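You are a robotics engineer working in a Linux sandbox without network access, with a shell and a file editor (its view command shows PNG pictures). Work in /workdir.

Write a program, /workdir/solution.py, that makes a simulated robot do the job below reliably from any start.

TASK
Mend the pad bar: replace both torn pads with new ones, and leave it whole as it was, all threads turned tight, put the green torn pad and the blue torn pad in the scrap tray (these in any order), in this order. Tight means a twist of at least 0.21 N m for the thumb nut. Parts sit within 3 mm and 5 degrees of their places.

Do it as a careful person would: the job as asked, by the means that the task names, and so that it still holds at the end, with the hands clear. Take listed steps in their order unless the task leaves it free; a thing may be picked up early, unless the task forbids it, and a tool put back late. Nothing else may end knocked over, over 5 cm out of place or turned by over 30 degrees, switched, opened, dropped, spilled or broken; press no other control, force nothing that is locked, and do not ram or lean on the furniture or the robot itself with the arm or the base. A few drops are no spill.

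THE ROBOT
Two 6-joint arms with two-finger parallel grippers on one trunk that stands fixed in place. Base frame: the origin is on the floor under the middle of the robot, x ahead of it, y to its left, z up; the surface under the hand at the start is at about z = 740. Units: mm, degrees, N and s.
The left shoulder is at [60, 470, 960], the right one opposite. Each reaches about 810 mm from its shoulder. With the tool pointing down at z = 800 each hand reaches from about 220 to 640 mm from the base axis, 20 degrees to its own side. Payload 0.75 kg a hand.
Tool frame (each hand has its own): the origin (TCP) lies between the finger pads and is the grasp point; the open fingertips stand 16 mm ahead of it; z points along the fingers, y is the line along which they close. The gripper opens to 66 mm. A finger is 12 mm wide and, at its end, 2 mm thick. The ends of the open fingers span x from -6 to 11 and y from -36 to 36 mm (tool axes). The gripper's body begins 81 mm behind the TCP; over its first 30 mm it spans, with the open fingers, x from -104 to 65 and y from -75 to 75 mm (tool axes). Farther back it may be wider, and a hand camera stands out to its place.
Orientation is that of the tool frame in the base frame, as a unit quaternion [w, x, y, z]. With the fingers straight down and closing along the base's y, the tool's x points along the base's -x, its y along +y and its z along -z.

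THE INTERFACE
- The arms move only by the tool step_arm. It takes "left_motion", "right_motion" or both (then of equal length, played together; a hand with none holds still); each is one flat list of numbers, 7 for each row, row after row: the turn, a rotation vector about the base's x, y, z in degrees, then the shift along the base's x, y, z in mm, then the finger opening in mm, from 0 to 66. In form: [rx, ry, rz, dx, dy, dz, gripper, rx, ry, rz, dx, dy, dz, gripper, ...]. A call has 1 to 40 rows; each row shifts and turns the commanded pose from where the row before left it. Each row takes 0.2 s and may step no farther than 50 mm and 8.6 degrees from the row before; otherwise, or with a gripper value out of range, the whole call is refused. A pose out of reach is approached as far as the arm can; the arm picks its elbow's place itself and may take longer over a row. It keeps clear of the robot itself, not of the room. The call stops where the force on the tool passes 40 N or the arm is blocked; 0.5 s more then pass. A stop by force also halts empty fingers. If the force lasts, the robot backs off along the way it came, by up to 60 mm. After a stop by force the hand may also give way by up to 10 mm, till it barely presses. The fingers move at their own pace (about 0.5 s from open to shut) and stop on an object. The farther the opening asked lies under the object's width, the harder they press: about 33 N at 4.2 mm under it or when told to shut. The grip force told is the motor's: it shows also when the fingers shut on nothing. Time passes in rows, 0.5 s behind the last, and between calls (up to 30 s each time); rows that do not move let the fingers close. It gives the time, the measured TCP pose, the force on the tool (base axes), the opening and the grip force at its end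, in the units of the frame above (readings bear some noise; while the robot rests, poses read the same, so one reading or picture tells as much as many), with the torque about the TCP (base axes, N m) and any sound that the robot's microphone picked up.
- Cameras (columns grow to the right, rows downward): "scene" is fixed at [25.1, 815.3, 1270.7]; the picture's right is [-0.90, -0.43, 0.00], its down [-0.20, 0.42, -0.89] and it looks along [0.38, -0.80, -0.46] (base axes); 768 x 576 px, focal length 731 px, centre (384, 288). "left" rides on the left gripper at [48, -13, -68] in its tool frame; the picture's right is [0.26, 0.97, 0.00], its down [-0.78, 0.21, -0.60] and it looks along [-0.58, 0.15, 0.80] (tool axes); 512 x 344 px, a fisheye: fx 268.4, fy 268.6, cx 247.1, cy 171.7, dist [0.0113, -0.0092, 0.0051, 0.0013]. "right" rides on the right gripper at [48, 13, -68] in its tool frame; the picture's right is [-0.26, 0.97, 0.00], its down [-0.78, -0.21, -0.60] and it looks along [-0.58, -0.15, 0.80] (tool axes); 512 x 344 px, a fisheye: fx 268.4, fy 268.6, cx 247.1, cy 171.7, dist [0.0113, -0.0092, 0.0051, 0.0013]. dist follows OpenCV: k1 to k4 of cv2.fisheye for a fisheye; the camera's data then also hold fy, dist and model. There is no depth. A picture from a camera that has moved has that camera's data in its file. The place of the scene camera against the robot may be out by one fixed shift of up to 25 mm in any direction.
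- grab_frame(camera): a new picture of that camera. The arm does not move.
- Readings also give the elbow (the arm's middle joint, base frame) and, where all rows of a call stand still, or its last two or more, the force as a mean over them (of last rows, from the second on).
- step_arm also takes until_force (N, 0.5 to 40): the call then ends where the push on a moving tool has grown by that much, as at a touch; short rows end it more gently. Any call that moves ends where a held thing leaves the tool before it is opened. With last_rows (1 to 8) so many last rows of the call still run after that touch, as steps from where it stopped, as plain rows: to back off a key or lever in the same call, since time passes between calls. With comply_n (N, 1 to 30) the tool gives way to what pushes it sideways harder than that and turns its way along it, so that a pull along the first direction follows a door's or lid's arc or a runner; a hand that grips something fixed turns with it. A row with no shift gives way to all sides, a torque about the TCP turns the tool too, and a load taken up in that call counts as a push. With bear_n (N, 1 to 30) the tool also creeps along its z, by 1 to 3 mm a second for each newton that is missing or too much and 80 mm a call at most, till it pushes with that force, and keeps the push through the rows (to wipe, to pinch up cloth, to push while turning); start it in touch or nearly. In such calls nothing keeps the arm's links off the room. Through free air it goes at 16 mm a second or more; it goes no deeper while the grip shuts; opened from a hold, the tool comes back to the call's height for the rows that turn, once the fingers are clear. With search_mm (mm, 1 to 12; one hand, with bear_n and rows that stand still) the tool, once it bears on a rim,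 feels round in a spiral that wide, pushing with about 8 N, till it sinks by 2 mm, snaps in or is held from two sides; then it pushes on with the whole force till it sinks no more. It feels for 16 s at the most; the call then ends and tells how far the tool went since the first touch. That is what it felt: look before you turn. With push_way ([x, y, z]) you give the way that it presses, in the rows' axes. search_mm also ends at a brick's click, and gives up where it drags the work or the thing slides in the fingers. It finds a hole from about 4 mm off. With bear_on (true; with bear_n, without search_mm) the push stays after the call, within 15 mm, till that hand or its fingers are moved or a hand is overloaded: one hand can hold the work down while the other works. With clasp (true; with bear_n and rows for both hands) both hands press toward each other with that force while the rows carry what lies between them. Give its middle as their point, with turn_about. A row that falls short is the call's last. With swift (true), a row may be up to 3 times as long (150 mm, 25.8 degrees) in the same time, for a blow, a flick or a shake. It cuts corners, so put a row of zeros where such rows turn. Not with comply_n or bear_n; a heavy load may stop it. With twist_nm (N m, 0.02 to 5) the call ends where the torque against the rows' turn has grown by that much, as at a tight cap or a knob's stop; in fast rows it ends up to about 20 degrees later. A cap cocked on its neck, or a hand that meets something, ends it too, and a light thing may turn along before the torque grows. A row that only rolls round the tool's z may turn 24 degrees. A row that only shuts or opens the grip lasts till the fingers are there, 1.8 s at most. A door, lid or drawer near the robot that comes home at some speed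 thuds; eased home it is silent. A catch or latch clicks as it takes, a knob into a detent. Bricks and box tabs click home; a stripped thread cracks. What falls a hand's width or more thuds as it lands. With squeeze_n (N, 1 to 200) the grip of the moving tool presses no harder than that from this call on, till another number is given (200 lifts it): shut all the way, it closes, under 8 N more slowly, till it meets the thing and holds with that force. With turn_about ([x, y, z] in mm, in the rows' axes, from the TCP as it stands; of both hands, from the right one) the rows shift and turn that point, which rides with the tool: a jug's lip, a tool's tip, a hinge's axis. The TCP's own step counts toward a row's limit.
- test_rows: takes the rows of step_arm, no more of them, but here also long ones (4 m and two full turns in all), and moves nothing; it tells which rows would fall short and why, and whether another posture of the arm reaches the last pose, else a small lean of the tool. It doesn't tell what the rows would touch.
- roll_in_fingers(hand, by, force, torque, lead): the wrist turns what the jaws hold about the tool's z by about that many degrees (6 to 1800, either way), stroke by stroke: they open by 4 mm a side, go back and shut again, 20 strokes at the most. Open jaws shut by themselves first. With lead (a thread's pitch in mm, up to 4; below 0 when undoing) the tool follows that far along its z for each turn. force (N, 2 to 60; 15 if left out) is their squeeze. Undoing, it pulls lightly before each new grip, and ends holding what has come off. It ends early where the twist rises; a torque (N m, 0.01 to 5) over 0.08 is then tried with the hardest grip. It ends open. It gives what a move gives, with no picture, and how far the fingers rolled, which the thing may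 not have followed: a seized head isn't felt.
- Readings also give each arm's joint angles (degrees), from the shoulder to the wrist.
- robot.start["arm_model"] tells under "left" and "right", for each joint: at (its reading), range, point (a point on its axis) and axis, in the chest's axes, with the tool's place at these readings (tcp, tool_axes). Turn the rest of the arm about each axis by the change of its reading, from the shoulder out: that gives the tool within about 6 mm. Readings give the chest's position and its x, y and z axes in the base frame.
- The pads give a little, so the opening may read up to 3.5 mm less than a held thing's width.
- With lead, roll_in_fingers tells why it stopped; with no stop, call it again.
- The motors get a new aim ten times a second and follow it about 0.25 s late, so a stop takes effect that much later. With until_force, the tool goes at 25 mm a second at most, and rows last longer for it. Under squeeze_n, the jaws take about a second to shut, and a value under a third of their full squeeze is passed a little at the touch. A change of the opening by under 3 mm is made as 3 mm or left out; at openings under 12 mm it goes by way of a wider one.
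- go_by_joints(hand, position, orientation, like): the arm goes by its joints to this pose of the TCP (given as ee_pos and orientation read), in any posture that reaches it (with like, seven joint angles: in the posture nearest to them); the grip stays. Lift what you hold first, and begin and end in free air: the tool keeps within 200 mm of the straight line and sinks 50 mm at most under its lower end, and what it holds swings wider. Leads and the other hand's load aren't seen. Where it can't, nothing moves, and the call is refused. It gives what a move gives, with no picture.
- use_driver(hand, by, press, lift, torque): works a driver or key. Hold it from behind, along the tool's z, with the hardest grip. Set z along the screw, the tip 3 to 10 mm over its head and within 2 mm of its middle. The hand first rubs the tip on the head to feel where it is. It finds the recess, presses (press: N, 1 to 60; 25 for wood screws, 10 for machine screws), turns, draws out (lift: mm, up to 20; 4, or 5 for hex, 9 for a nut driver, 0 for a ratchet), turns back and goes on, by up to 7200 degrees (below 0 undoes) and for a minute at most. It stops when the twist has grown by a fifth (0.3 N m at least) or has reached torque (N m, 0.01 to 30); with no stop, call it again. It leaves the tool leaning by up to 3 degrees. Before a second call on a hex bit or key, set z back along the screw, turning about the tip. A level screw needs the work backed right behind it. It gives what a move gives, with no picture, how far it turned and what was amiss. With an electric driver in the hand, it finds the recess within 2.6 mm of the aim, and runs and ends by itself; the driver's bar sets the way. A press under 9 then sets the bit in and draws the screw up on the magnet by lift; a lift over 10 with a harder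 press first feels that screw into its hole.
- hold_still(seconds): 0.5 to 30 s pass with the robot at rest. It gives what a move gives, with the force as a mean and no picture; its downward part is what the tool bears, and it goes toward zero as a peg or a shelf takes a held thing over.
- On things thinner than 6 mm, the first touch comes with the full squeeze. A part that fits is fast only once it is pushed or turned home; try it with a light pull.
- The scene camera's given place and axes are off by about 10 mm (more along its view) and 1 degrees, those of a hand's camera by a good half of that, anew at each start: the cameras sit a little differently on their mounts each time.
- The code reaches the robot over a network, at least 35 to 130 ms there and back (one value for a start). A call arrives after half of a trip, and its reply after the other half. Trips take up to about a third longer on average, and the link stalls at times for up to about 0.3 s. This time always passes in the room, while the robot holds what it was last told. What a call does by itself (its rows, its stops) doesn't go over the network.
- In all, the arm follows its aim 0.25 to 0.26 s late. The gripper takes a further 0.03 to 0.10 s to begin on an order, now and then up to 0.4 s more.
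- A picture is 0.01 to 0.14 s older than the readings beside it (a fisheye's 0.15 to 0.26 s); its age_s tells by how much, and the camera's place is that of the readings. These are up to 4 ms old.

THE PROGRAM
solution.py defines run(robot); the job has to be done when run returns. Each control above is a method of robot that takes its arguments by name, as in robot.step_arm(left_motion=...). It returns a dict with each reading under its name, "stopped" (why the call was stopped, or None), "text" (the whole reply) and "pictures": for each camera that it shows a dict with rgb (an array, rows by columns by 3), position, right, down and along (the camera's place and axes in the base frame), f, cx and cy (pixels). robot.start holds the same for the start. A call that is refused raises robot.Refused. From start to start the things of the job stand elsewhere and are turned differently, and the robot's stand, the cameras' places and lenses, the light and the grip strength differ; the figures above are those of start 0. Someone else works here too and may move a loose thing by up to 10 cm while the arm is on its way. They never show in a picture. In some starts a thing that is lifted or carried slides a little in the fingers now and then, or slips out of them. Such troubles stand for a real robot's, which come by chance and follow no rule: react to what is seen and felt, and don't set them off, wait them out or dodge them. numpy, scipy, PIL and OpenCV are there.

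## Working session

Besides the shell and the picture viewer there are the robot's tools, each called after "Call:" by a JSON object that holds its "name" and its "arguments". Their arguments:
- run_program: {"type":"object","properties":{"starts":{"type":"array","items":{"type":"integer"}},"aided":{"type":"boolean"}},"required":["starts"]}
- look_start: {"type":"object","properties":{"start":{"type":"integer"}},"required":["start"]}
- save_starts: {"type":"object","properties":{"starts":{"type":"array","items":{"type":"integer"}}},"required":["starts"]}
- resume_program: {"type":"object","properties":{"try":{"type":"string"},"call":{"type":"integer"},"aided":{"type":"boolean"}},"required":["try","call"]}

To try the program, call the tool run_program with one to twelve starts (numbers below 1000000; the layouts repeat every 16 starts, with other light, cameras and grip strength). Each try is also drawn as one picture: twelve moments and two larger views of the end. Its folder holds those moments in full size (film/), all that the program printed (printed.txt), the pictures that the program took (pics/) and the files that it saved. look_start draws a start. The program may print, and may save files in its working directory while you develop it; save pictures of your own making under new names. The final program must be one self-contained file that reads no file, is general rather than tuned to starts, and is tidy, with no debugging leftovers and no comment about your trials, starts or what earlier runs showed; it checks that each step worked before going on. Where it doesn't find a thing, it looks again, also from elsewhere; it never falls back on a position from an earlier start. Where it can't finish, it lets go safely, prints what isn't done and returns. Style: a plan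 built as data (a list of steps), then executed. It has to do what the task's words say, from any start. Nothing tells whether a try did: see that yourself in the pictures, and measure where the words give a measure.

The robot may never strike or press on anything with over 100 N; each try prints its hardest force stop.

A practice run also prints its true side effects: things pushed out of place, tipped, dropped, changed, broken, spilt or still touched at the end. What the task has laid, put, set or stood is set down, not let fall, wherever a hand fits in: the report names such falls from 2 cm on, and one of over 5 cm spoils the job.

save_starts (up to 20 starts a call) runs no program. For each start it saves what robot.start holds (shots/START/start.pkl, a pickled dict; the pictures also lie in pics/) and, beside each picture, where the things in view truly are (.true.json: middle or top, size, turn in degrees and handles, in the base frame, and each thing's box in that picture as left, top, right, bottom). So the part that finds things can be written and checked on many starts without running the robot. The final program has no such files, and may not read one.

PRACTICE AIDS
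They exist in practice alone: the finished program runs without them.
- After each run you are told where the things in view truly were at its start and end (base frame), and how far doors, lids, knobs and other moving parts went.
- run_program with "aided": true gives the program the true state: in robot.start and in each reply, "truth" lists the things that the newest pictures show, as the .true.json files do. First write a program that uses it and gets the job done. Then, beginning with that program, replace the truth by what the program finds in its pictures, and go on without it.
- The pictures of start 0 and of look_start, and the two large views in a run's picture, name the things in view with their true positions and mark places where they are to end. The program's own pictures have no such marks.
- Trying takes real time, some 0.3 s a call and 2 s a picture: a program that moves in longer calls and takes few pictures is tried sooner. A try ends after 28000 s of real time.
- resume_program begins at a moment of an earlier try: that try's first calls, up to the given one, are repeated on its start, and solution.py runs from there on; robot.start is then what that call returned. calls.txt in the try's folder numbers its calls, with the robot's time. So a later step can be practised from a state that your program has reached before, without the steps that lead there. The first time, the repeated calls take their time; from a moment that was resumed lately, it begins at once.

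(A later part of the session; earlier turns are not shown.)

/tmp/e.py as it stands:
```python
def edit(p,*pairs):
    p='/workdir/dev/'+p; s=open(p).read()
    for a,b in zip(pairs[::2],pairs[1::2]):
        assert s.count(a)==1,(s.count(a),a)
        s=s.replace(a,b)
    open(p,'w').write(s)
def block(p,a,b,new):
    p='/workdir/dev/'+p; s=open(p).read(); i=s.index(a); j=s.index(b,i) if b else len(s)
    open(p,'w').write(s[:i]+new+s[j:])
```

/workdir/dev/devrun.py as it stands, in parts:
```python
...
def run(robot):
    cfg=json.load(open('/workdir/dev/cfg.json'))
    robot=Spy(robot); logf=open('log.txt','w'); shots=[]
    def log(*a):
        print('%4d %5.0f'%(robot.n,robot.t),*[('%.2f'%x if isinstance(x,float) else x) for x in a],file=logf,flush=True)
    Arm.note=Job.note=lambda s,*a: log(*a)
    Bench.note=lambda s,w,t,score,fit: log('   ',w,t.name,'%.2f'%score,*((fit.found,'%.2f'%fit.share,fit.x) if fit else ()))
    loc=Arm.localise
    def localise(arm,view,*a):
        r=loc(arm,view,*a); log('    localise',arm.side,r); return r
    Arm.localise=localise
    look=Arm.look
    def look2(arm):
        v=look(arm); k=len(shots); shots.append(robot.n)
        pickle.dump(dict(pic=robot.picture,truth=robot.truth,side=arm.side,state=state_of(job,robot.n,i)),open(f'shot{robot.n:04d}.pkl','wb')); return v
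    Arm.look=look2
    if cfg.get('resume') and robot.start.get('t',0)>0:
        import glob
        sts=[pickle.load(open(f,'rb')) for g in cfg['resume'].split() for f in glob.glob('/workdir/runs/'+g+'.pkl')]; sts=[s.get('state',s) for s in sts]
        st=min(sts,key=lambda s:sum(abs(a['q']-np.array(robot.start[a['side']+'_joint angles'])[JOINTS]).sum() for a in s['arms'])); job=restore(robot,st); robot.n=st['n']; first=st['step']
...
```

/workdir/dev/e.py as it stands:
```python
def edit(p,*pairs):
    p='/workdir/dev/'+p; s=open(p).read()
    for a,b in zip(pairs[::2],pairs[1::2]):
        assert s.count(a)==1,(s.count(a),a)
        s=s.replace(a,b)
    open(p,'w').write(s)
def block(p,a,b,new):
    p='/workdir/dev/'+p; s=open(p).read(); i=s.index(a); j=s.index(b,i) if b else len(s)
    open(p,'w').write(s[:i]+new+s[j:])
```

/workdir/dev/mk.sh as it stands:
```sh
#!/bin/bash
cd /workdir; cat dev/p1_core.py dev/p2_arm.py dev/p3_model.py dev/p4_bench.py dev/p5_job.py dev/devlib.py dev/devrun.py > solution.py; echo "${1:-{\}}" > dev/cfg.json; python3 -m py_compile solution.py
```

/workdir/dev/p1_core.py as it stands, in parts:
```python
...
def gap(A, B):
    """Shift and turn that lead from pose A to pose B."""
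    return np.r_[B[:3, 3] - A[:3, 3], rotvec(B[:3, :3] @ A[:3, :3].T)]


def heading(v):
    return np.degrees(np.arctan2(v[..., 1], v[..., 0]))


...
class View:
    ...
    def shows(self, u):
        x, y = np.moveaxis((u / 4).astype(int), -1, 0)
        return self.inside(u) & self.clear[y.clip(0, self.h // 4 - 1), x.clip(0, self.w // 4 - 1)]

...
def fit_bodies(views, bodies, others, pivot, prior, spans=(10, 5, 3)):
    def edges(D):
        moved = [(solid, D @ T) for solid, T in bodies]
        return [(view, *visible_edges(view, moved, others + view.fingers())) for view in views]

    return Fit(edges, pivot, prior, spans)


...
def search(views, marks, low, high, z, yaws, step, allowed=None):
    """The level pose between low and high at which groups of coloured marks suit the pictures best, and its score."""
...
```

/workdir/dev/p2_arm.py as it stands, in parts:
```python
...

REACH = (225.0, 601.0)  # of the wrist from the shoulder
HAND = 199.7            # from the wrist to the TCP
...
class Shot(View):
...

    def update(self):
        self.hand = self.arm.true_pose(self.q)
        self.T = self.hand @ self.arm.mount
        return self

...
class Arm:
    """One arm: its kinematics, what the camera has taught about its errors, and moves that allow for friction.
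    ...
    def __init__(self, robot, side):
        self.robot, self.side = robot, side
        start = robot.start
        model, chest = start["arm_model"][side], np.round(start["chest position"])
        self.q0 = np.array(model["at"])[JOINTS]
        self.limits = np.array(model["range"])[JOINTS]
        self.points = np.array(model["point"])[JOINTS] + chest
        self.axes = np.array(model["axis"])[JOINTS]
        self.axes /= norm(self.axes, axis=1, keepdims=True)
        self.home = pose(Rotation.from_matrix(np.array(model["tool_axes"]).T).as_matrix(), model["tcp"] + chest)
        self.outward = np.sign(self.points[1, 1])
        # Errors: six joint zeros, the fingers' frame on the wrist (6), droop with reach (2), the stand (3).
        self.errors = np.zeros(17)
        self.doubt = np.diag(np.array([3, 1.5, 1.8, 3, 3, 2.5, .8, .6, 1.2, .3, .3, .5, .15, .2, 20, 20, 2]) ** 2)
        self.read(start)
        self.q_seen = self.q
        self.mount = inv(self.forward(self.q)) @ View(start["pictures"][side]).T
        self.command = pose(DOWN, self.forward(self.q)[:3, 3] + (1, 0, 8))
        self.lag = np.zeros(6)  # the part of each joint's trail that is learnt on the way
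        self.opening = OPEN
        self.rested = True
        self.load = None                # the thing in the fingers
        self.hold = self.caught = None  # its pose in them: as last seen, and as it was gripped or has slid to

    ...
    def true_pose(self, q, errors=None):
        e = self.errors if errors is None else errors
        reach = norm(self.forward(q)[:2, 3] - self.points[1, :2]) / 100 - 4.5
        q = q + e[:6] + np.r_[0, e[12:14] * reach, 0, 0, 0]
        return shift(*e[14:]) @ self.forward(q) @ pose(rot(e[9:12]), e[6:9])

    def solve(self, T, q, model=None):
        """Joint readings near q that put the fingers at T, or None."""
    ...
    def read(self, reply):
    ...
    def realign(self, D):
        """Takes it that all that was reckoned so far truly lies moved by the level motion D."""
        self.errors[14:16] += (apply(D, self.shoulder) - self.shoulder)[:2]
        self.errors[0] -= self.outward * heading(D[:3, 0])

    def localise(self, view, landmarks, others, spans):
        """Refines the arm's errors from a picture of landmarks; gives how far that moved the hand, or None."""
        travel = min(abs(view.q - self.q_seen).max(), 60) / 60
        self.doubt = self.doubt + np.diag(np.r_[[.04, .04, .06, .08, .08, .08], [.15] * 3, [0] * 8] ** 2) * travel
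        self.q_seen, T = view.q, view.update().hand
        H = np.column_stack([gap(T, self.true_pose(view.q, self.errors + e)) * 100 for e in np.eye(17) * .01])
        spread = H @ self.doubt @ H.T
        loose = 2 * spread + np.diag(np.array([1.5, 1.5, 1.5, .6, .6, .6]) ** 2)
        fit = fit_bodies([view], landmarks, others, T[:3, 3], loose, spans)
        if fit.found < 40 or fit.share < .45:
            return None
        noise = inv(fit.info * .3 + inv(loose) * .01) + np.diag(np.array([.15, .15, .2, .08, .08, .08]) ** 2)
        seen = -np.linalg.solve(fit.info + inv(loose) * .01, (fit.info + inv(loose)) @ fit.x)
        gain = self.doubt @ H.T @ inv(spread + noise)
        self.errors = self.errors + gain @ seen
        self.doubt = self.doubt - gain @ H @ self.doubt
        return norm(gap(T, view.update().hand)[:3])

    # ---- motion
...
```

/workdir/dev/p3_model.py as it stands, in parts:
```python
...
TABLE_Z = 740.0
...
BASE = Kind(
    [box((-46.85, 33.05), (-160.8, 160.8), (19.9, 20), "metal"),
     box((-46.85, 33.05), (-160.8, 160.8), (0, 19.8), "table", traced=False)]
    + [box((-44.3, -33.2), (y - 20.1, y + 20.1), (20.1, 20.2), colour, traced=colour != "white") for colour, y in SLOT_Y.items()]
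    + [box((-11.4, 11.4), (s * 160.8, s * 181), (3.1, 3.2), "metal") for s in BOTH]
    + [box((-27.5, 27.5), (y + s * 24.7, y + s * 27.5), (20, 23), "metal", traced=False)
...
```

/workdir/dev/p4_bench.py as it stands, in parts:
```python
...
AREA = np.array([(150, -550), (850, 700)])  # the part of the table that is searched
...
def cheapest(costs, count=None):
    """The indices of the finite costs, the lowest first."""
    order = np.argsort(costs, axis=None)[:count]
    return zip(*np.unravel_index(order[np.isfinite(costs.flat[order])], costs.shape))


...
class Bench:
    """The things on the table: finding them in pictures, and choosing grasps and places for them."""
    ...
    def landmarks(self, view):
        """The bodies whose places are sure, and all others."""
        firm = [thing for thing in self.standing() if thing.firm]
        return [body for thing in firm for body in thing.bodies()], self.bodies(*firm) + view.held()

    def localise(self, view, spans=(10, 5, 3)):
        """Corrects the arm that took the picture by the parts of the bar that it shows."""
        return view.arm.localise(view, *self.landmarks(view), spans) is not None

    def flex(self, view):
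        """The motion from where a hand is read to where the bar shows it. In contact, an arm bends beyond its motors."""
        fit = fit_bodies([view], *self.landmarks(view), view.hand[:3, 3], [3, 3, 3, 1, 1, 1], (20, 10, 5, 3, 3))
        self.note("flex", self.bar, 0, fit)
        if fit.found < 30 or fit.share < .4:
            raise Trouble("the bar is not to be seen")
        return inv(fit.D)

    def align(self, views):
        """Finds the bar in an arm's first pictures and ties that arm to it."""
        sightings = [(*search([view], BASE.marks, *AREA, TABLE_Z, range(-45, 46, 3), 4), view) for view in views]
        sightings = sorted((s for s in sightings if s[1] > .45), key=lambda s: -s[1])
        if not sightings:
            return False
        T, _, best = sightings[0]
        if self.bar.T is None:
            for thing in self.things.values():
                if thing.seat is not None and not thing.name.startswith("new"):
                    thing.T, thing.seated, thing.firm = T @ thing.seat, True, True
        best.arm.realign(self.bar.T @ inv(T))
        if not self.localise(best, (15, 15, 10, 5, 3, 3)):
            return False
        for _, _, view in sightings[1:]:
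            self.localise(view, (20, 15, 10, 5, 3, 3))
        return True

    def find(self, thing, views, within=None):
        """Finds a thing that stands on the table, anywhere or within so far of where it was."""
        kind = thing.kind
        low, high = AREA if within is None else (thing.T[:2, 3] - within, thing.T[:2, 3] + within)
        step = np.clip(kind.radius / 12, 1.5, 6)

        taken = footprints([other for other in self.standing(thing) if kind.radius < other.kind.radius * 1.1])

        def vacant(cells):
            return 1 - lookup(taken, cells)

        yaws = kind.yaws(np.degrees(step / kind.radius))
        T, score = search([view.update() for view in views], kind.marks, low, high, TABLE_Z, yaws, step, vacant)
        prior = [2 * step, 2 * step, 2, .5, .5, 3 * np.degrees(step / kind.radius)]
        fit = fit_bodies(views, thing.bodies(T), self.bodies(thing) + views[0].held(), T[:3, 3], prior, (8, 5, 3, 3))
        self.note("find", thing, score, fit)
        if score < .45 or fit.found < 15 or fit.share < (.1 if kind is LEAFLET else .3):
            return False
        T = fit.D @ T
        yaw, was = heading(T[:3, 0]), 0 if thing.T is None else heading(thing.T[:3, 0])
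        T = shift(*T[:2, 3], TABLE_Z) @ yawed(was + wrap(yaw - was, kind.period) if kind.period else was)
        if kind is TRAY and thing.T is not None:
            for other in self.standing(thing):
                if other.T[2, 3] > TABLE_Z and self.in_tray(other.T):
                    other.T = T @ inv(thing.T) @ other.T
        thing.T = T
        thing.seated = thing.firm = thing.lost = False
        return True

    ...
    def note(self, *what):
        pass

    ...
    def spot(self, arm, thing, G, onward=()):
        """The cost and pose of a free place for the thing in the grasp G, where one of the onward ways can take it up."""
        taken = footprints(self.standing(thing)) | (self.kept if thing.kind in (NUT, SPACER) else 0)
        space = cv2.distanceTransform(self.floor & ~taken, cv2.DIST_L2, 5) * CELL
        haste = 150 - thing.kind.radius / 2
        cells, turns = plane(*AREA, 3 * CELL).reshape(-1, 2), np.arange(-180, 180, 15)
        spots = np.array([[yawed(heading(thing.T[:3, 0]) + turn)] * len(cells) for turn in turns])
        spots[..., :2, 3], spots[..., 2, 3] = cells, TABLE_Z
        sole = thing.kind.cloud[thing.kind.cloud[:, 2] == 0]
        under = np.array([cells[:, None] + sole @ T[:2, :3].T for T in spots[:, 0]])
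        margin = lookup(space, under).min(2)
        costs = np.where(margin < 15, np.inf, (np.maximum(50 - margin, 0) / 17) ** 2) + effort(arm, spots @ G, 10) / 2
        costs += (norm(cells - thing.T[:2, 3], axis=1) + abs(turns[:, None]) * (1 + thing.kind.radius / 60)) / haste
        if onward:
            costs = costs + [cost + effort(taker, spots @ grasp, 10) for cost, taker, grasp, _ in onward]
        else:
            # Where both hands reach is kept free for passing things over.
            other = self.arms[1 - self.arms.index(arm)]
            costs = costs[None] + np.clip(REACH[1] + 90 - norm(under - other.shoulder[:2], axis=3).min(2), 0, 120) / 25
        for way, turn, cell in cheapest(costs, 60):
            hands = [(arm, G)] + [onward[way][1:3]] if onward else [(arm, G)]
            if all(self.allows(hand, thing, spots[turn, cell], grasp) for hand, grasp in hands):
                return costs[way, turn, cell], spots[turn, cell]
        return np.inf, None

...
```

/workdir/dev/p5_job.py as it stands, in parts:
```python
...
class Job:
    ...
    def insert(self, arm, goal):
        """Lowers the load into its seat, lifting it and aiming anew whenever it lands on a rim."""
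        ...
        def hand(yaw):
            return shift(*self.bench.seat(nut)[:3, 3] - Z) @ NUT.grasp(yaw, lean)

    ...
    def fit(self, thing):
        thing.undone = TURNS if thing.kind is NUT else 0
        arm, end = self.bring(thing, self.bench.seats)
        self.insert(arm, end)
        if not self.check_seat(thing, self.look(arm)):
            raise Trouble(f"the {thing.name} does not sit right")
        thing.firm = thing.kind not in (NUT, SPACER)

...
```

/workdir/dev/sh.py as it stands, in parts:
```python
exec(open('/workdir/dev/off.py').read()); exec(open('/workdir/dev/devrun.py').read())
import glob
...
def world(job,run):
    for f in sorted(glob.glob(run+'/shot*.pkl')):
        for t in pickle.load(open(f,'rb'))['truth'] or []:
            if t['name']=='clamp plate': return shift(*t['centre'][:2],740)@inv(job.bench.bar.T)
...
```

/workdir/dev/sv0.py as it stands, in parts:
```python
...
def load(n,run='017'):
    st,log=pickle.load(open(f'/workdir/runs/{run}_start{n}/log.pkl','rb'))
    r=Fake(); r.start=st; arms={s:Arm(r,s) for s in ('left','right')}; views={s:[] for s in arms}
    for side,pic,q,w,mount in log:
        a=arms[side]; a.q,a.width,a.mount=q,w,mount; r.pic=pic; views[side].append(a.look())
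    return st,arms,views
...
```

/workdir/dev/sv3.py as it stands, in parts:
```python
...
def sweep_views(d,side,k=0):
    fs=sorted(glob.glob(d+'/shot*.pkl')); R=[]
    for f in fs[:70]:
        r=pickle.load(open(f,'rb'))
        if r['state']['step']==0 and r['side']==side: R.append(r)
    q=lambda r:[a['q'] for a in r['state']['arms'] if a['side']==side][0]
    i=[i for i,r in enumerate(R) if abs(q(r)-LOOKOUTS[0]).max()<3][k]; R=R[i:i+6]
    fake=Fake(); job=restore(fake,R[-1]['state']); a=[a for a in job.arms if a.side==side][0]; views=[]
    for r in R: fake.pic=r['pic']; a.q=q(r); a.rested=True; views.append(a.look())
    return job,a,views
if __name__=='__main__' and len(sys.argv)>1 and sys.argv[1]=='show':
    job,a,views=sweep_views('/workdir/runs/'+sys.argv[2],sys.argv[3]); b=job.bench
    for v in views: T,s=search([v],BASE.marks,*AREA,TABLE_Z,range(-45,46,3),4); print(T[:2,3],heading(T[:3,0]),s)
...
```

View /tmp/g.png

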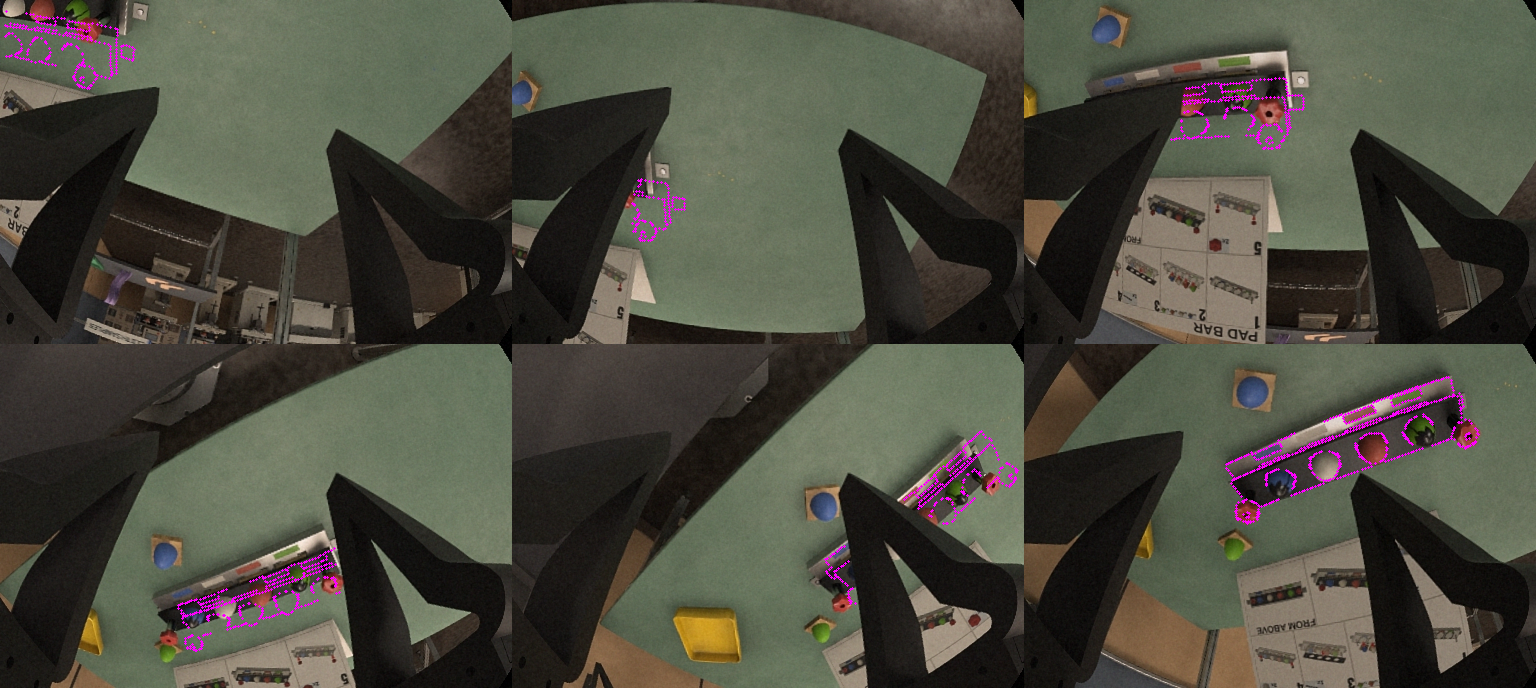

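```bash
cd /workdir; python3 - <<'E'
import sys; sys.path.insert(0,'dev')
from e import *
edit('p2_arm.py','''        # Errors: six joint zeros, the fingers' frame on the wrist (6), droop with reach (2), the stand (3).
        self.errors = np.zeros(17)
        self.doubt = np.diag(np.array([3, 1.5, 1.8, 3, 3, 2.5, .8, .6, 1.2, .3, .3, .5, .15, .2, 20, 20, 2]) ** 2)
''','''        self.errors, self.doubt = np.zeros(17), DOUBT
''',
'''REACH = (225.0''','''# Variances of an arm's errors: six joint zeros, the fingers' frame on the wrist (6), droop with reach (2), the stand (3).
DOUBT = np.diag(np.array([3, 1.5, 1.8, 3, 3, 2.5, .8, .6, 1.2, .3, .3, .5, .15, .2, 20, 20, 2]) ** 2)

REACH = (225.0''',
'''    def update(self):
        self.hand = self.arm.true_pose(self.q)
''','''    def update(self, D=np.eye(4)):
        self.hand = D @ self.arm.true_pose(self.q)
''',
'''    def localise(self, view, landmarks, others, spans):
        """Refines the arm's errors from a picture of landmarks; gives how far that moved the hand, or None."""
''','''    def localise(self, view, landmarks, others, spans=(10, 5, 3), guess=np.eye(4)):
        """Refines the arm's errors from a picture of landmarks, starting with the hand moved by guess; gives whether it could."""
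''',
'''        fit = fit_bodies([view], landmarks, others, T[:3, 3], loose, spans)
        if fit.found < 40 or fit.share < .45:
            return None
''','''        fit = fit_bodies([view.update(guess)], landmarks, others, view.hand[:3, 3], loose, spans)
        view.update()
        self.note("    localise", self.side, fit.found, fit.share, fit.x)
        if fit.found < 40 or fit.share < .45:
            return False
''',
'''        seen = -np.linalg.solve(''','''        seen = gap(T, guess @ T) - np.linalg.solve(''',
'''        return norm(gap(T, view.update().hand)[:3])
''','''        view.update()
        return True
''')
block('p4_bench.py','    def localise(','    def flex','''    def localise(self, view, *options):
        """Corrects the arm that took the picture by the parts of the bar that it shows."""
        return view.arm.localise(view, *self.landmarks(view), *options)

''')
block('p4_bench.py','    def align(','    def find(','''    def align(self, views):
        """Ties an arm, however wrong it may be so far, to the whole bar; gives how many of the pictures showed that."""
        def sight(view):
            return search([view.update()], BASE.marks, *AREA, TABLE_Z, range(-45, 46, 3), 4)

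        count = 0
        for view in sorted(views, key=lambda view: -sight(view)[1]):
            T, score = sight(view)
            if score > .45 and self.bar.T is None:
                for thing in self.things.values():
                    if thing.seat is not None and not thing.name.startswith("new"):
                        thing.T, thing.seated, thing.firm = T @ thing.seat, True, True
            if score > .45 and view.arm.doubt is DOUBT:
                view.arm.realign(self.bar.T @ inv(T))
                T = self.bar.T
            guesses = [self.bar.T @ inv(T)] * int(score > .45) + [np.eye(4)] * (view.arm.doubt is not DOUBT)
            count += any(self.localise(view, (15, 15, 10, 5, 3, 3), guess) for guess in guesses)
        return count

''')
edit('p4_bench.py','cheapest(costs, 60)','cheapest(costs, 1000)')
edit('devrun.py','''    loc=Arm.localise
    def localise(arm,view,*a):
        r=loc(arm,view,*a); log('    localise',arm.side,r); return r
    Arm.localise=localise
''','')
E
cat > dev/sv4.py <<'E'
exec(open('/workdir/dev/sv3.py').read().split("if __name__")[0])
for d in sorted(sum((glob.glob('/workdir/runs/'+r) for r in sys.argv[1].split()),[])):
    out=[]; b=None
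    for side in ('left','right'):
        job,a,views=sweep_views(d,side); a.errors,a.doubt=np.zeros(17),DOUBT; rec=[]
        a.note=lambda w,s,n,sh,x: rec.append('%d/%.2f'%(n,sh))
        if b is None: b=Bench(job.arms); allv=[]
        b.arms=job.arms; n=b.align(views); allv+=views; fr=[]; b.note=lambda w,t,s,fit: fr.append('%.2f %.2f'%(s,fit.share))
        ok=b.find(b.things['leaflet'],allv); job.bench=b; W=world(job,d); e=''
        tl=[t for f in sorted(glob.glob(d+'/shot*.pkl'))[:25] for t in pickle.load(open(f,'rb'))['truth'] if 'leaflet' in t['name']]
        if ok and tl: L=W@b.things['leaflet'].T; e='%.0f,%.0f,%.0f'%(*(L[:2,3]-tl[0]['centre'][:2]),heading(L[:3,0])-tl[0]['yaw']-90)
        out.append(f"{side[0]}{n} {' '.join(rec)} L {fr[0]} {e}")
    print(d[-2:],' || '.join(out),flush=True)
E
(python3 dev/sv4.py '047* 042* 036_start6*' > /tmp/o1 2>&1 & python3 dev/sv4.py '044*' > /tmp/o2 2>&1; wait); cat /tmp/o1 /tmp/o2
```

```text
Traceback (most recent call last):
  File "/workdir/dev/sv4.py", line 5, in <module>
    job,a,views=sweep_views(d,side); a.errors,a.doubt=np.zeros(17),DOUBT; rec=[]
                ~~~~~~~~~~~^^^^^^^^
  File "<string>", line 8, in sweep_views
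IndexError: list index out of range
65 l6 312/0.73 233/0.78 277/0.77 208/0.75 192/0.78 90/0.74 L 0.67 0.98 -1,-2,-0 || r3 152/0.72 161/0.80 125/0.70 13/0.93 0/0.00 7/1.00 L 0.67 0.84 -1,-1,0
66 l5 369/0.86 253/0.85 130/0.88 181/0.82 112/0.88 0/0.00 L 0.67 0.81 -0,1,0 || r4 275/0.81 194/0.81 151/0.77 21/0.95 71/0.88 0/0.00 L 0.65 0.82 -1,1,0
67 l6 367/0.83 360/0.86 277/0.86 217/0.83 225/0.86 121/0.83 L 0.67 0.94 0,-0,-0 || r3 182/0.76 105/0.68 142/0.82 0/0.00 0/0.00 0/0.00 L 0.68 0.86 0,-0,-0
68 l5 400/0.87 274/0.83 275/0.83 221/0.84 56/0.81 0/0.00 L 0.67 0.86 -1,0,-0 || r4 333/0.88 205/0.79 229/0.83 76/0.95 0/0.00 24/0.83 L 0.68 0.85 -1,0,-0
69 l5 404/0.91 250/0.86 249/0.86 282/0.90 129/0.79 13/0.93 L 0.67 0.75 3,-3,-0 || r4 193/0.86 240/0.91 266/0.91 42/0.93 0/0.00 11/1.00 L 0.65 0.76 -1,-0,-0
70 l5 325/0.89 312/0.87 245/0.96 122/0.80 0/0.00 180/0.88 L 0.67 0.77 2,-2,-1 || r4 283/0.92 91/0.88 47/0.98 119/0.86 0/0.00 0/0.00 L 0.67 0.73 -1,-0,-0
71 l6 308/0.89 269/0.72 362/0.88 268/0.76 44/0.96 65/0.82 L 0.68 0.95 -1,1,0 || r4 242/0.83 121/0.83 124/0.87 0/0.00 69/0.81 0/0.00 L 0.69 0.86 -1,1,0
72 l6 325/0.89 243/0.83 295/0.87 166/0.87 158/0.88 163/0.86 L 0.68 0.95 2,1,-0 || r3 209/0.81 119/0.73 143/0.80 0/0.00 0/0.00 22/0.92 L 0.64 0.83 -0,2,0
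73 l5 285/0.90 288/0.87 367/0.90 305/0.79 42/0.86 0/0.00 L 0.65 0.77 -1,1,-0 || r4 265/0.78 193/0.91 232/0.83 143/0.91 0/0.00 0/0.00 L 0.68 0.76 -1,-0,0
75 l4 328/0.89 352/0.90 372/0.88 338/0.80 33/0.92 25/0.86 L 0.62 0.82 -1,1,0 || r4 248/0.80 146/0.84 171/0.85 124/0.93 0/0.00 0/0.00 L 0.62 0.71 -1,0,0
76 l5 351/0.78 294/0.88 232/0.73 23/1.00 145/0.69 156/0.90 L 0.68 0.76 -0,1,-1 || r4 241/0.92 157/0.92 117/0.87 57/0.92 0/0.00 0/0.00 L 0.70 0.83 -1,1,-0
79 l4 325/0.90 331/0.87 310/0.88 312/0.78 0/0.00 37/0.97 L 0.66 0.84 -1,0,-0 || r4 267/0.83 188/0.95 162/0.89 70/0.30 196/0.86 0/0.00 32/0.84 L 0.68 0.80 -1,-1,0
```

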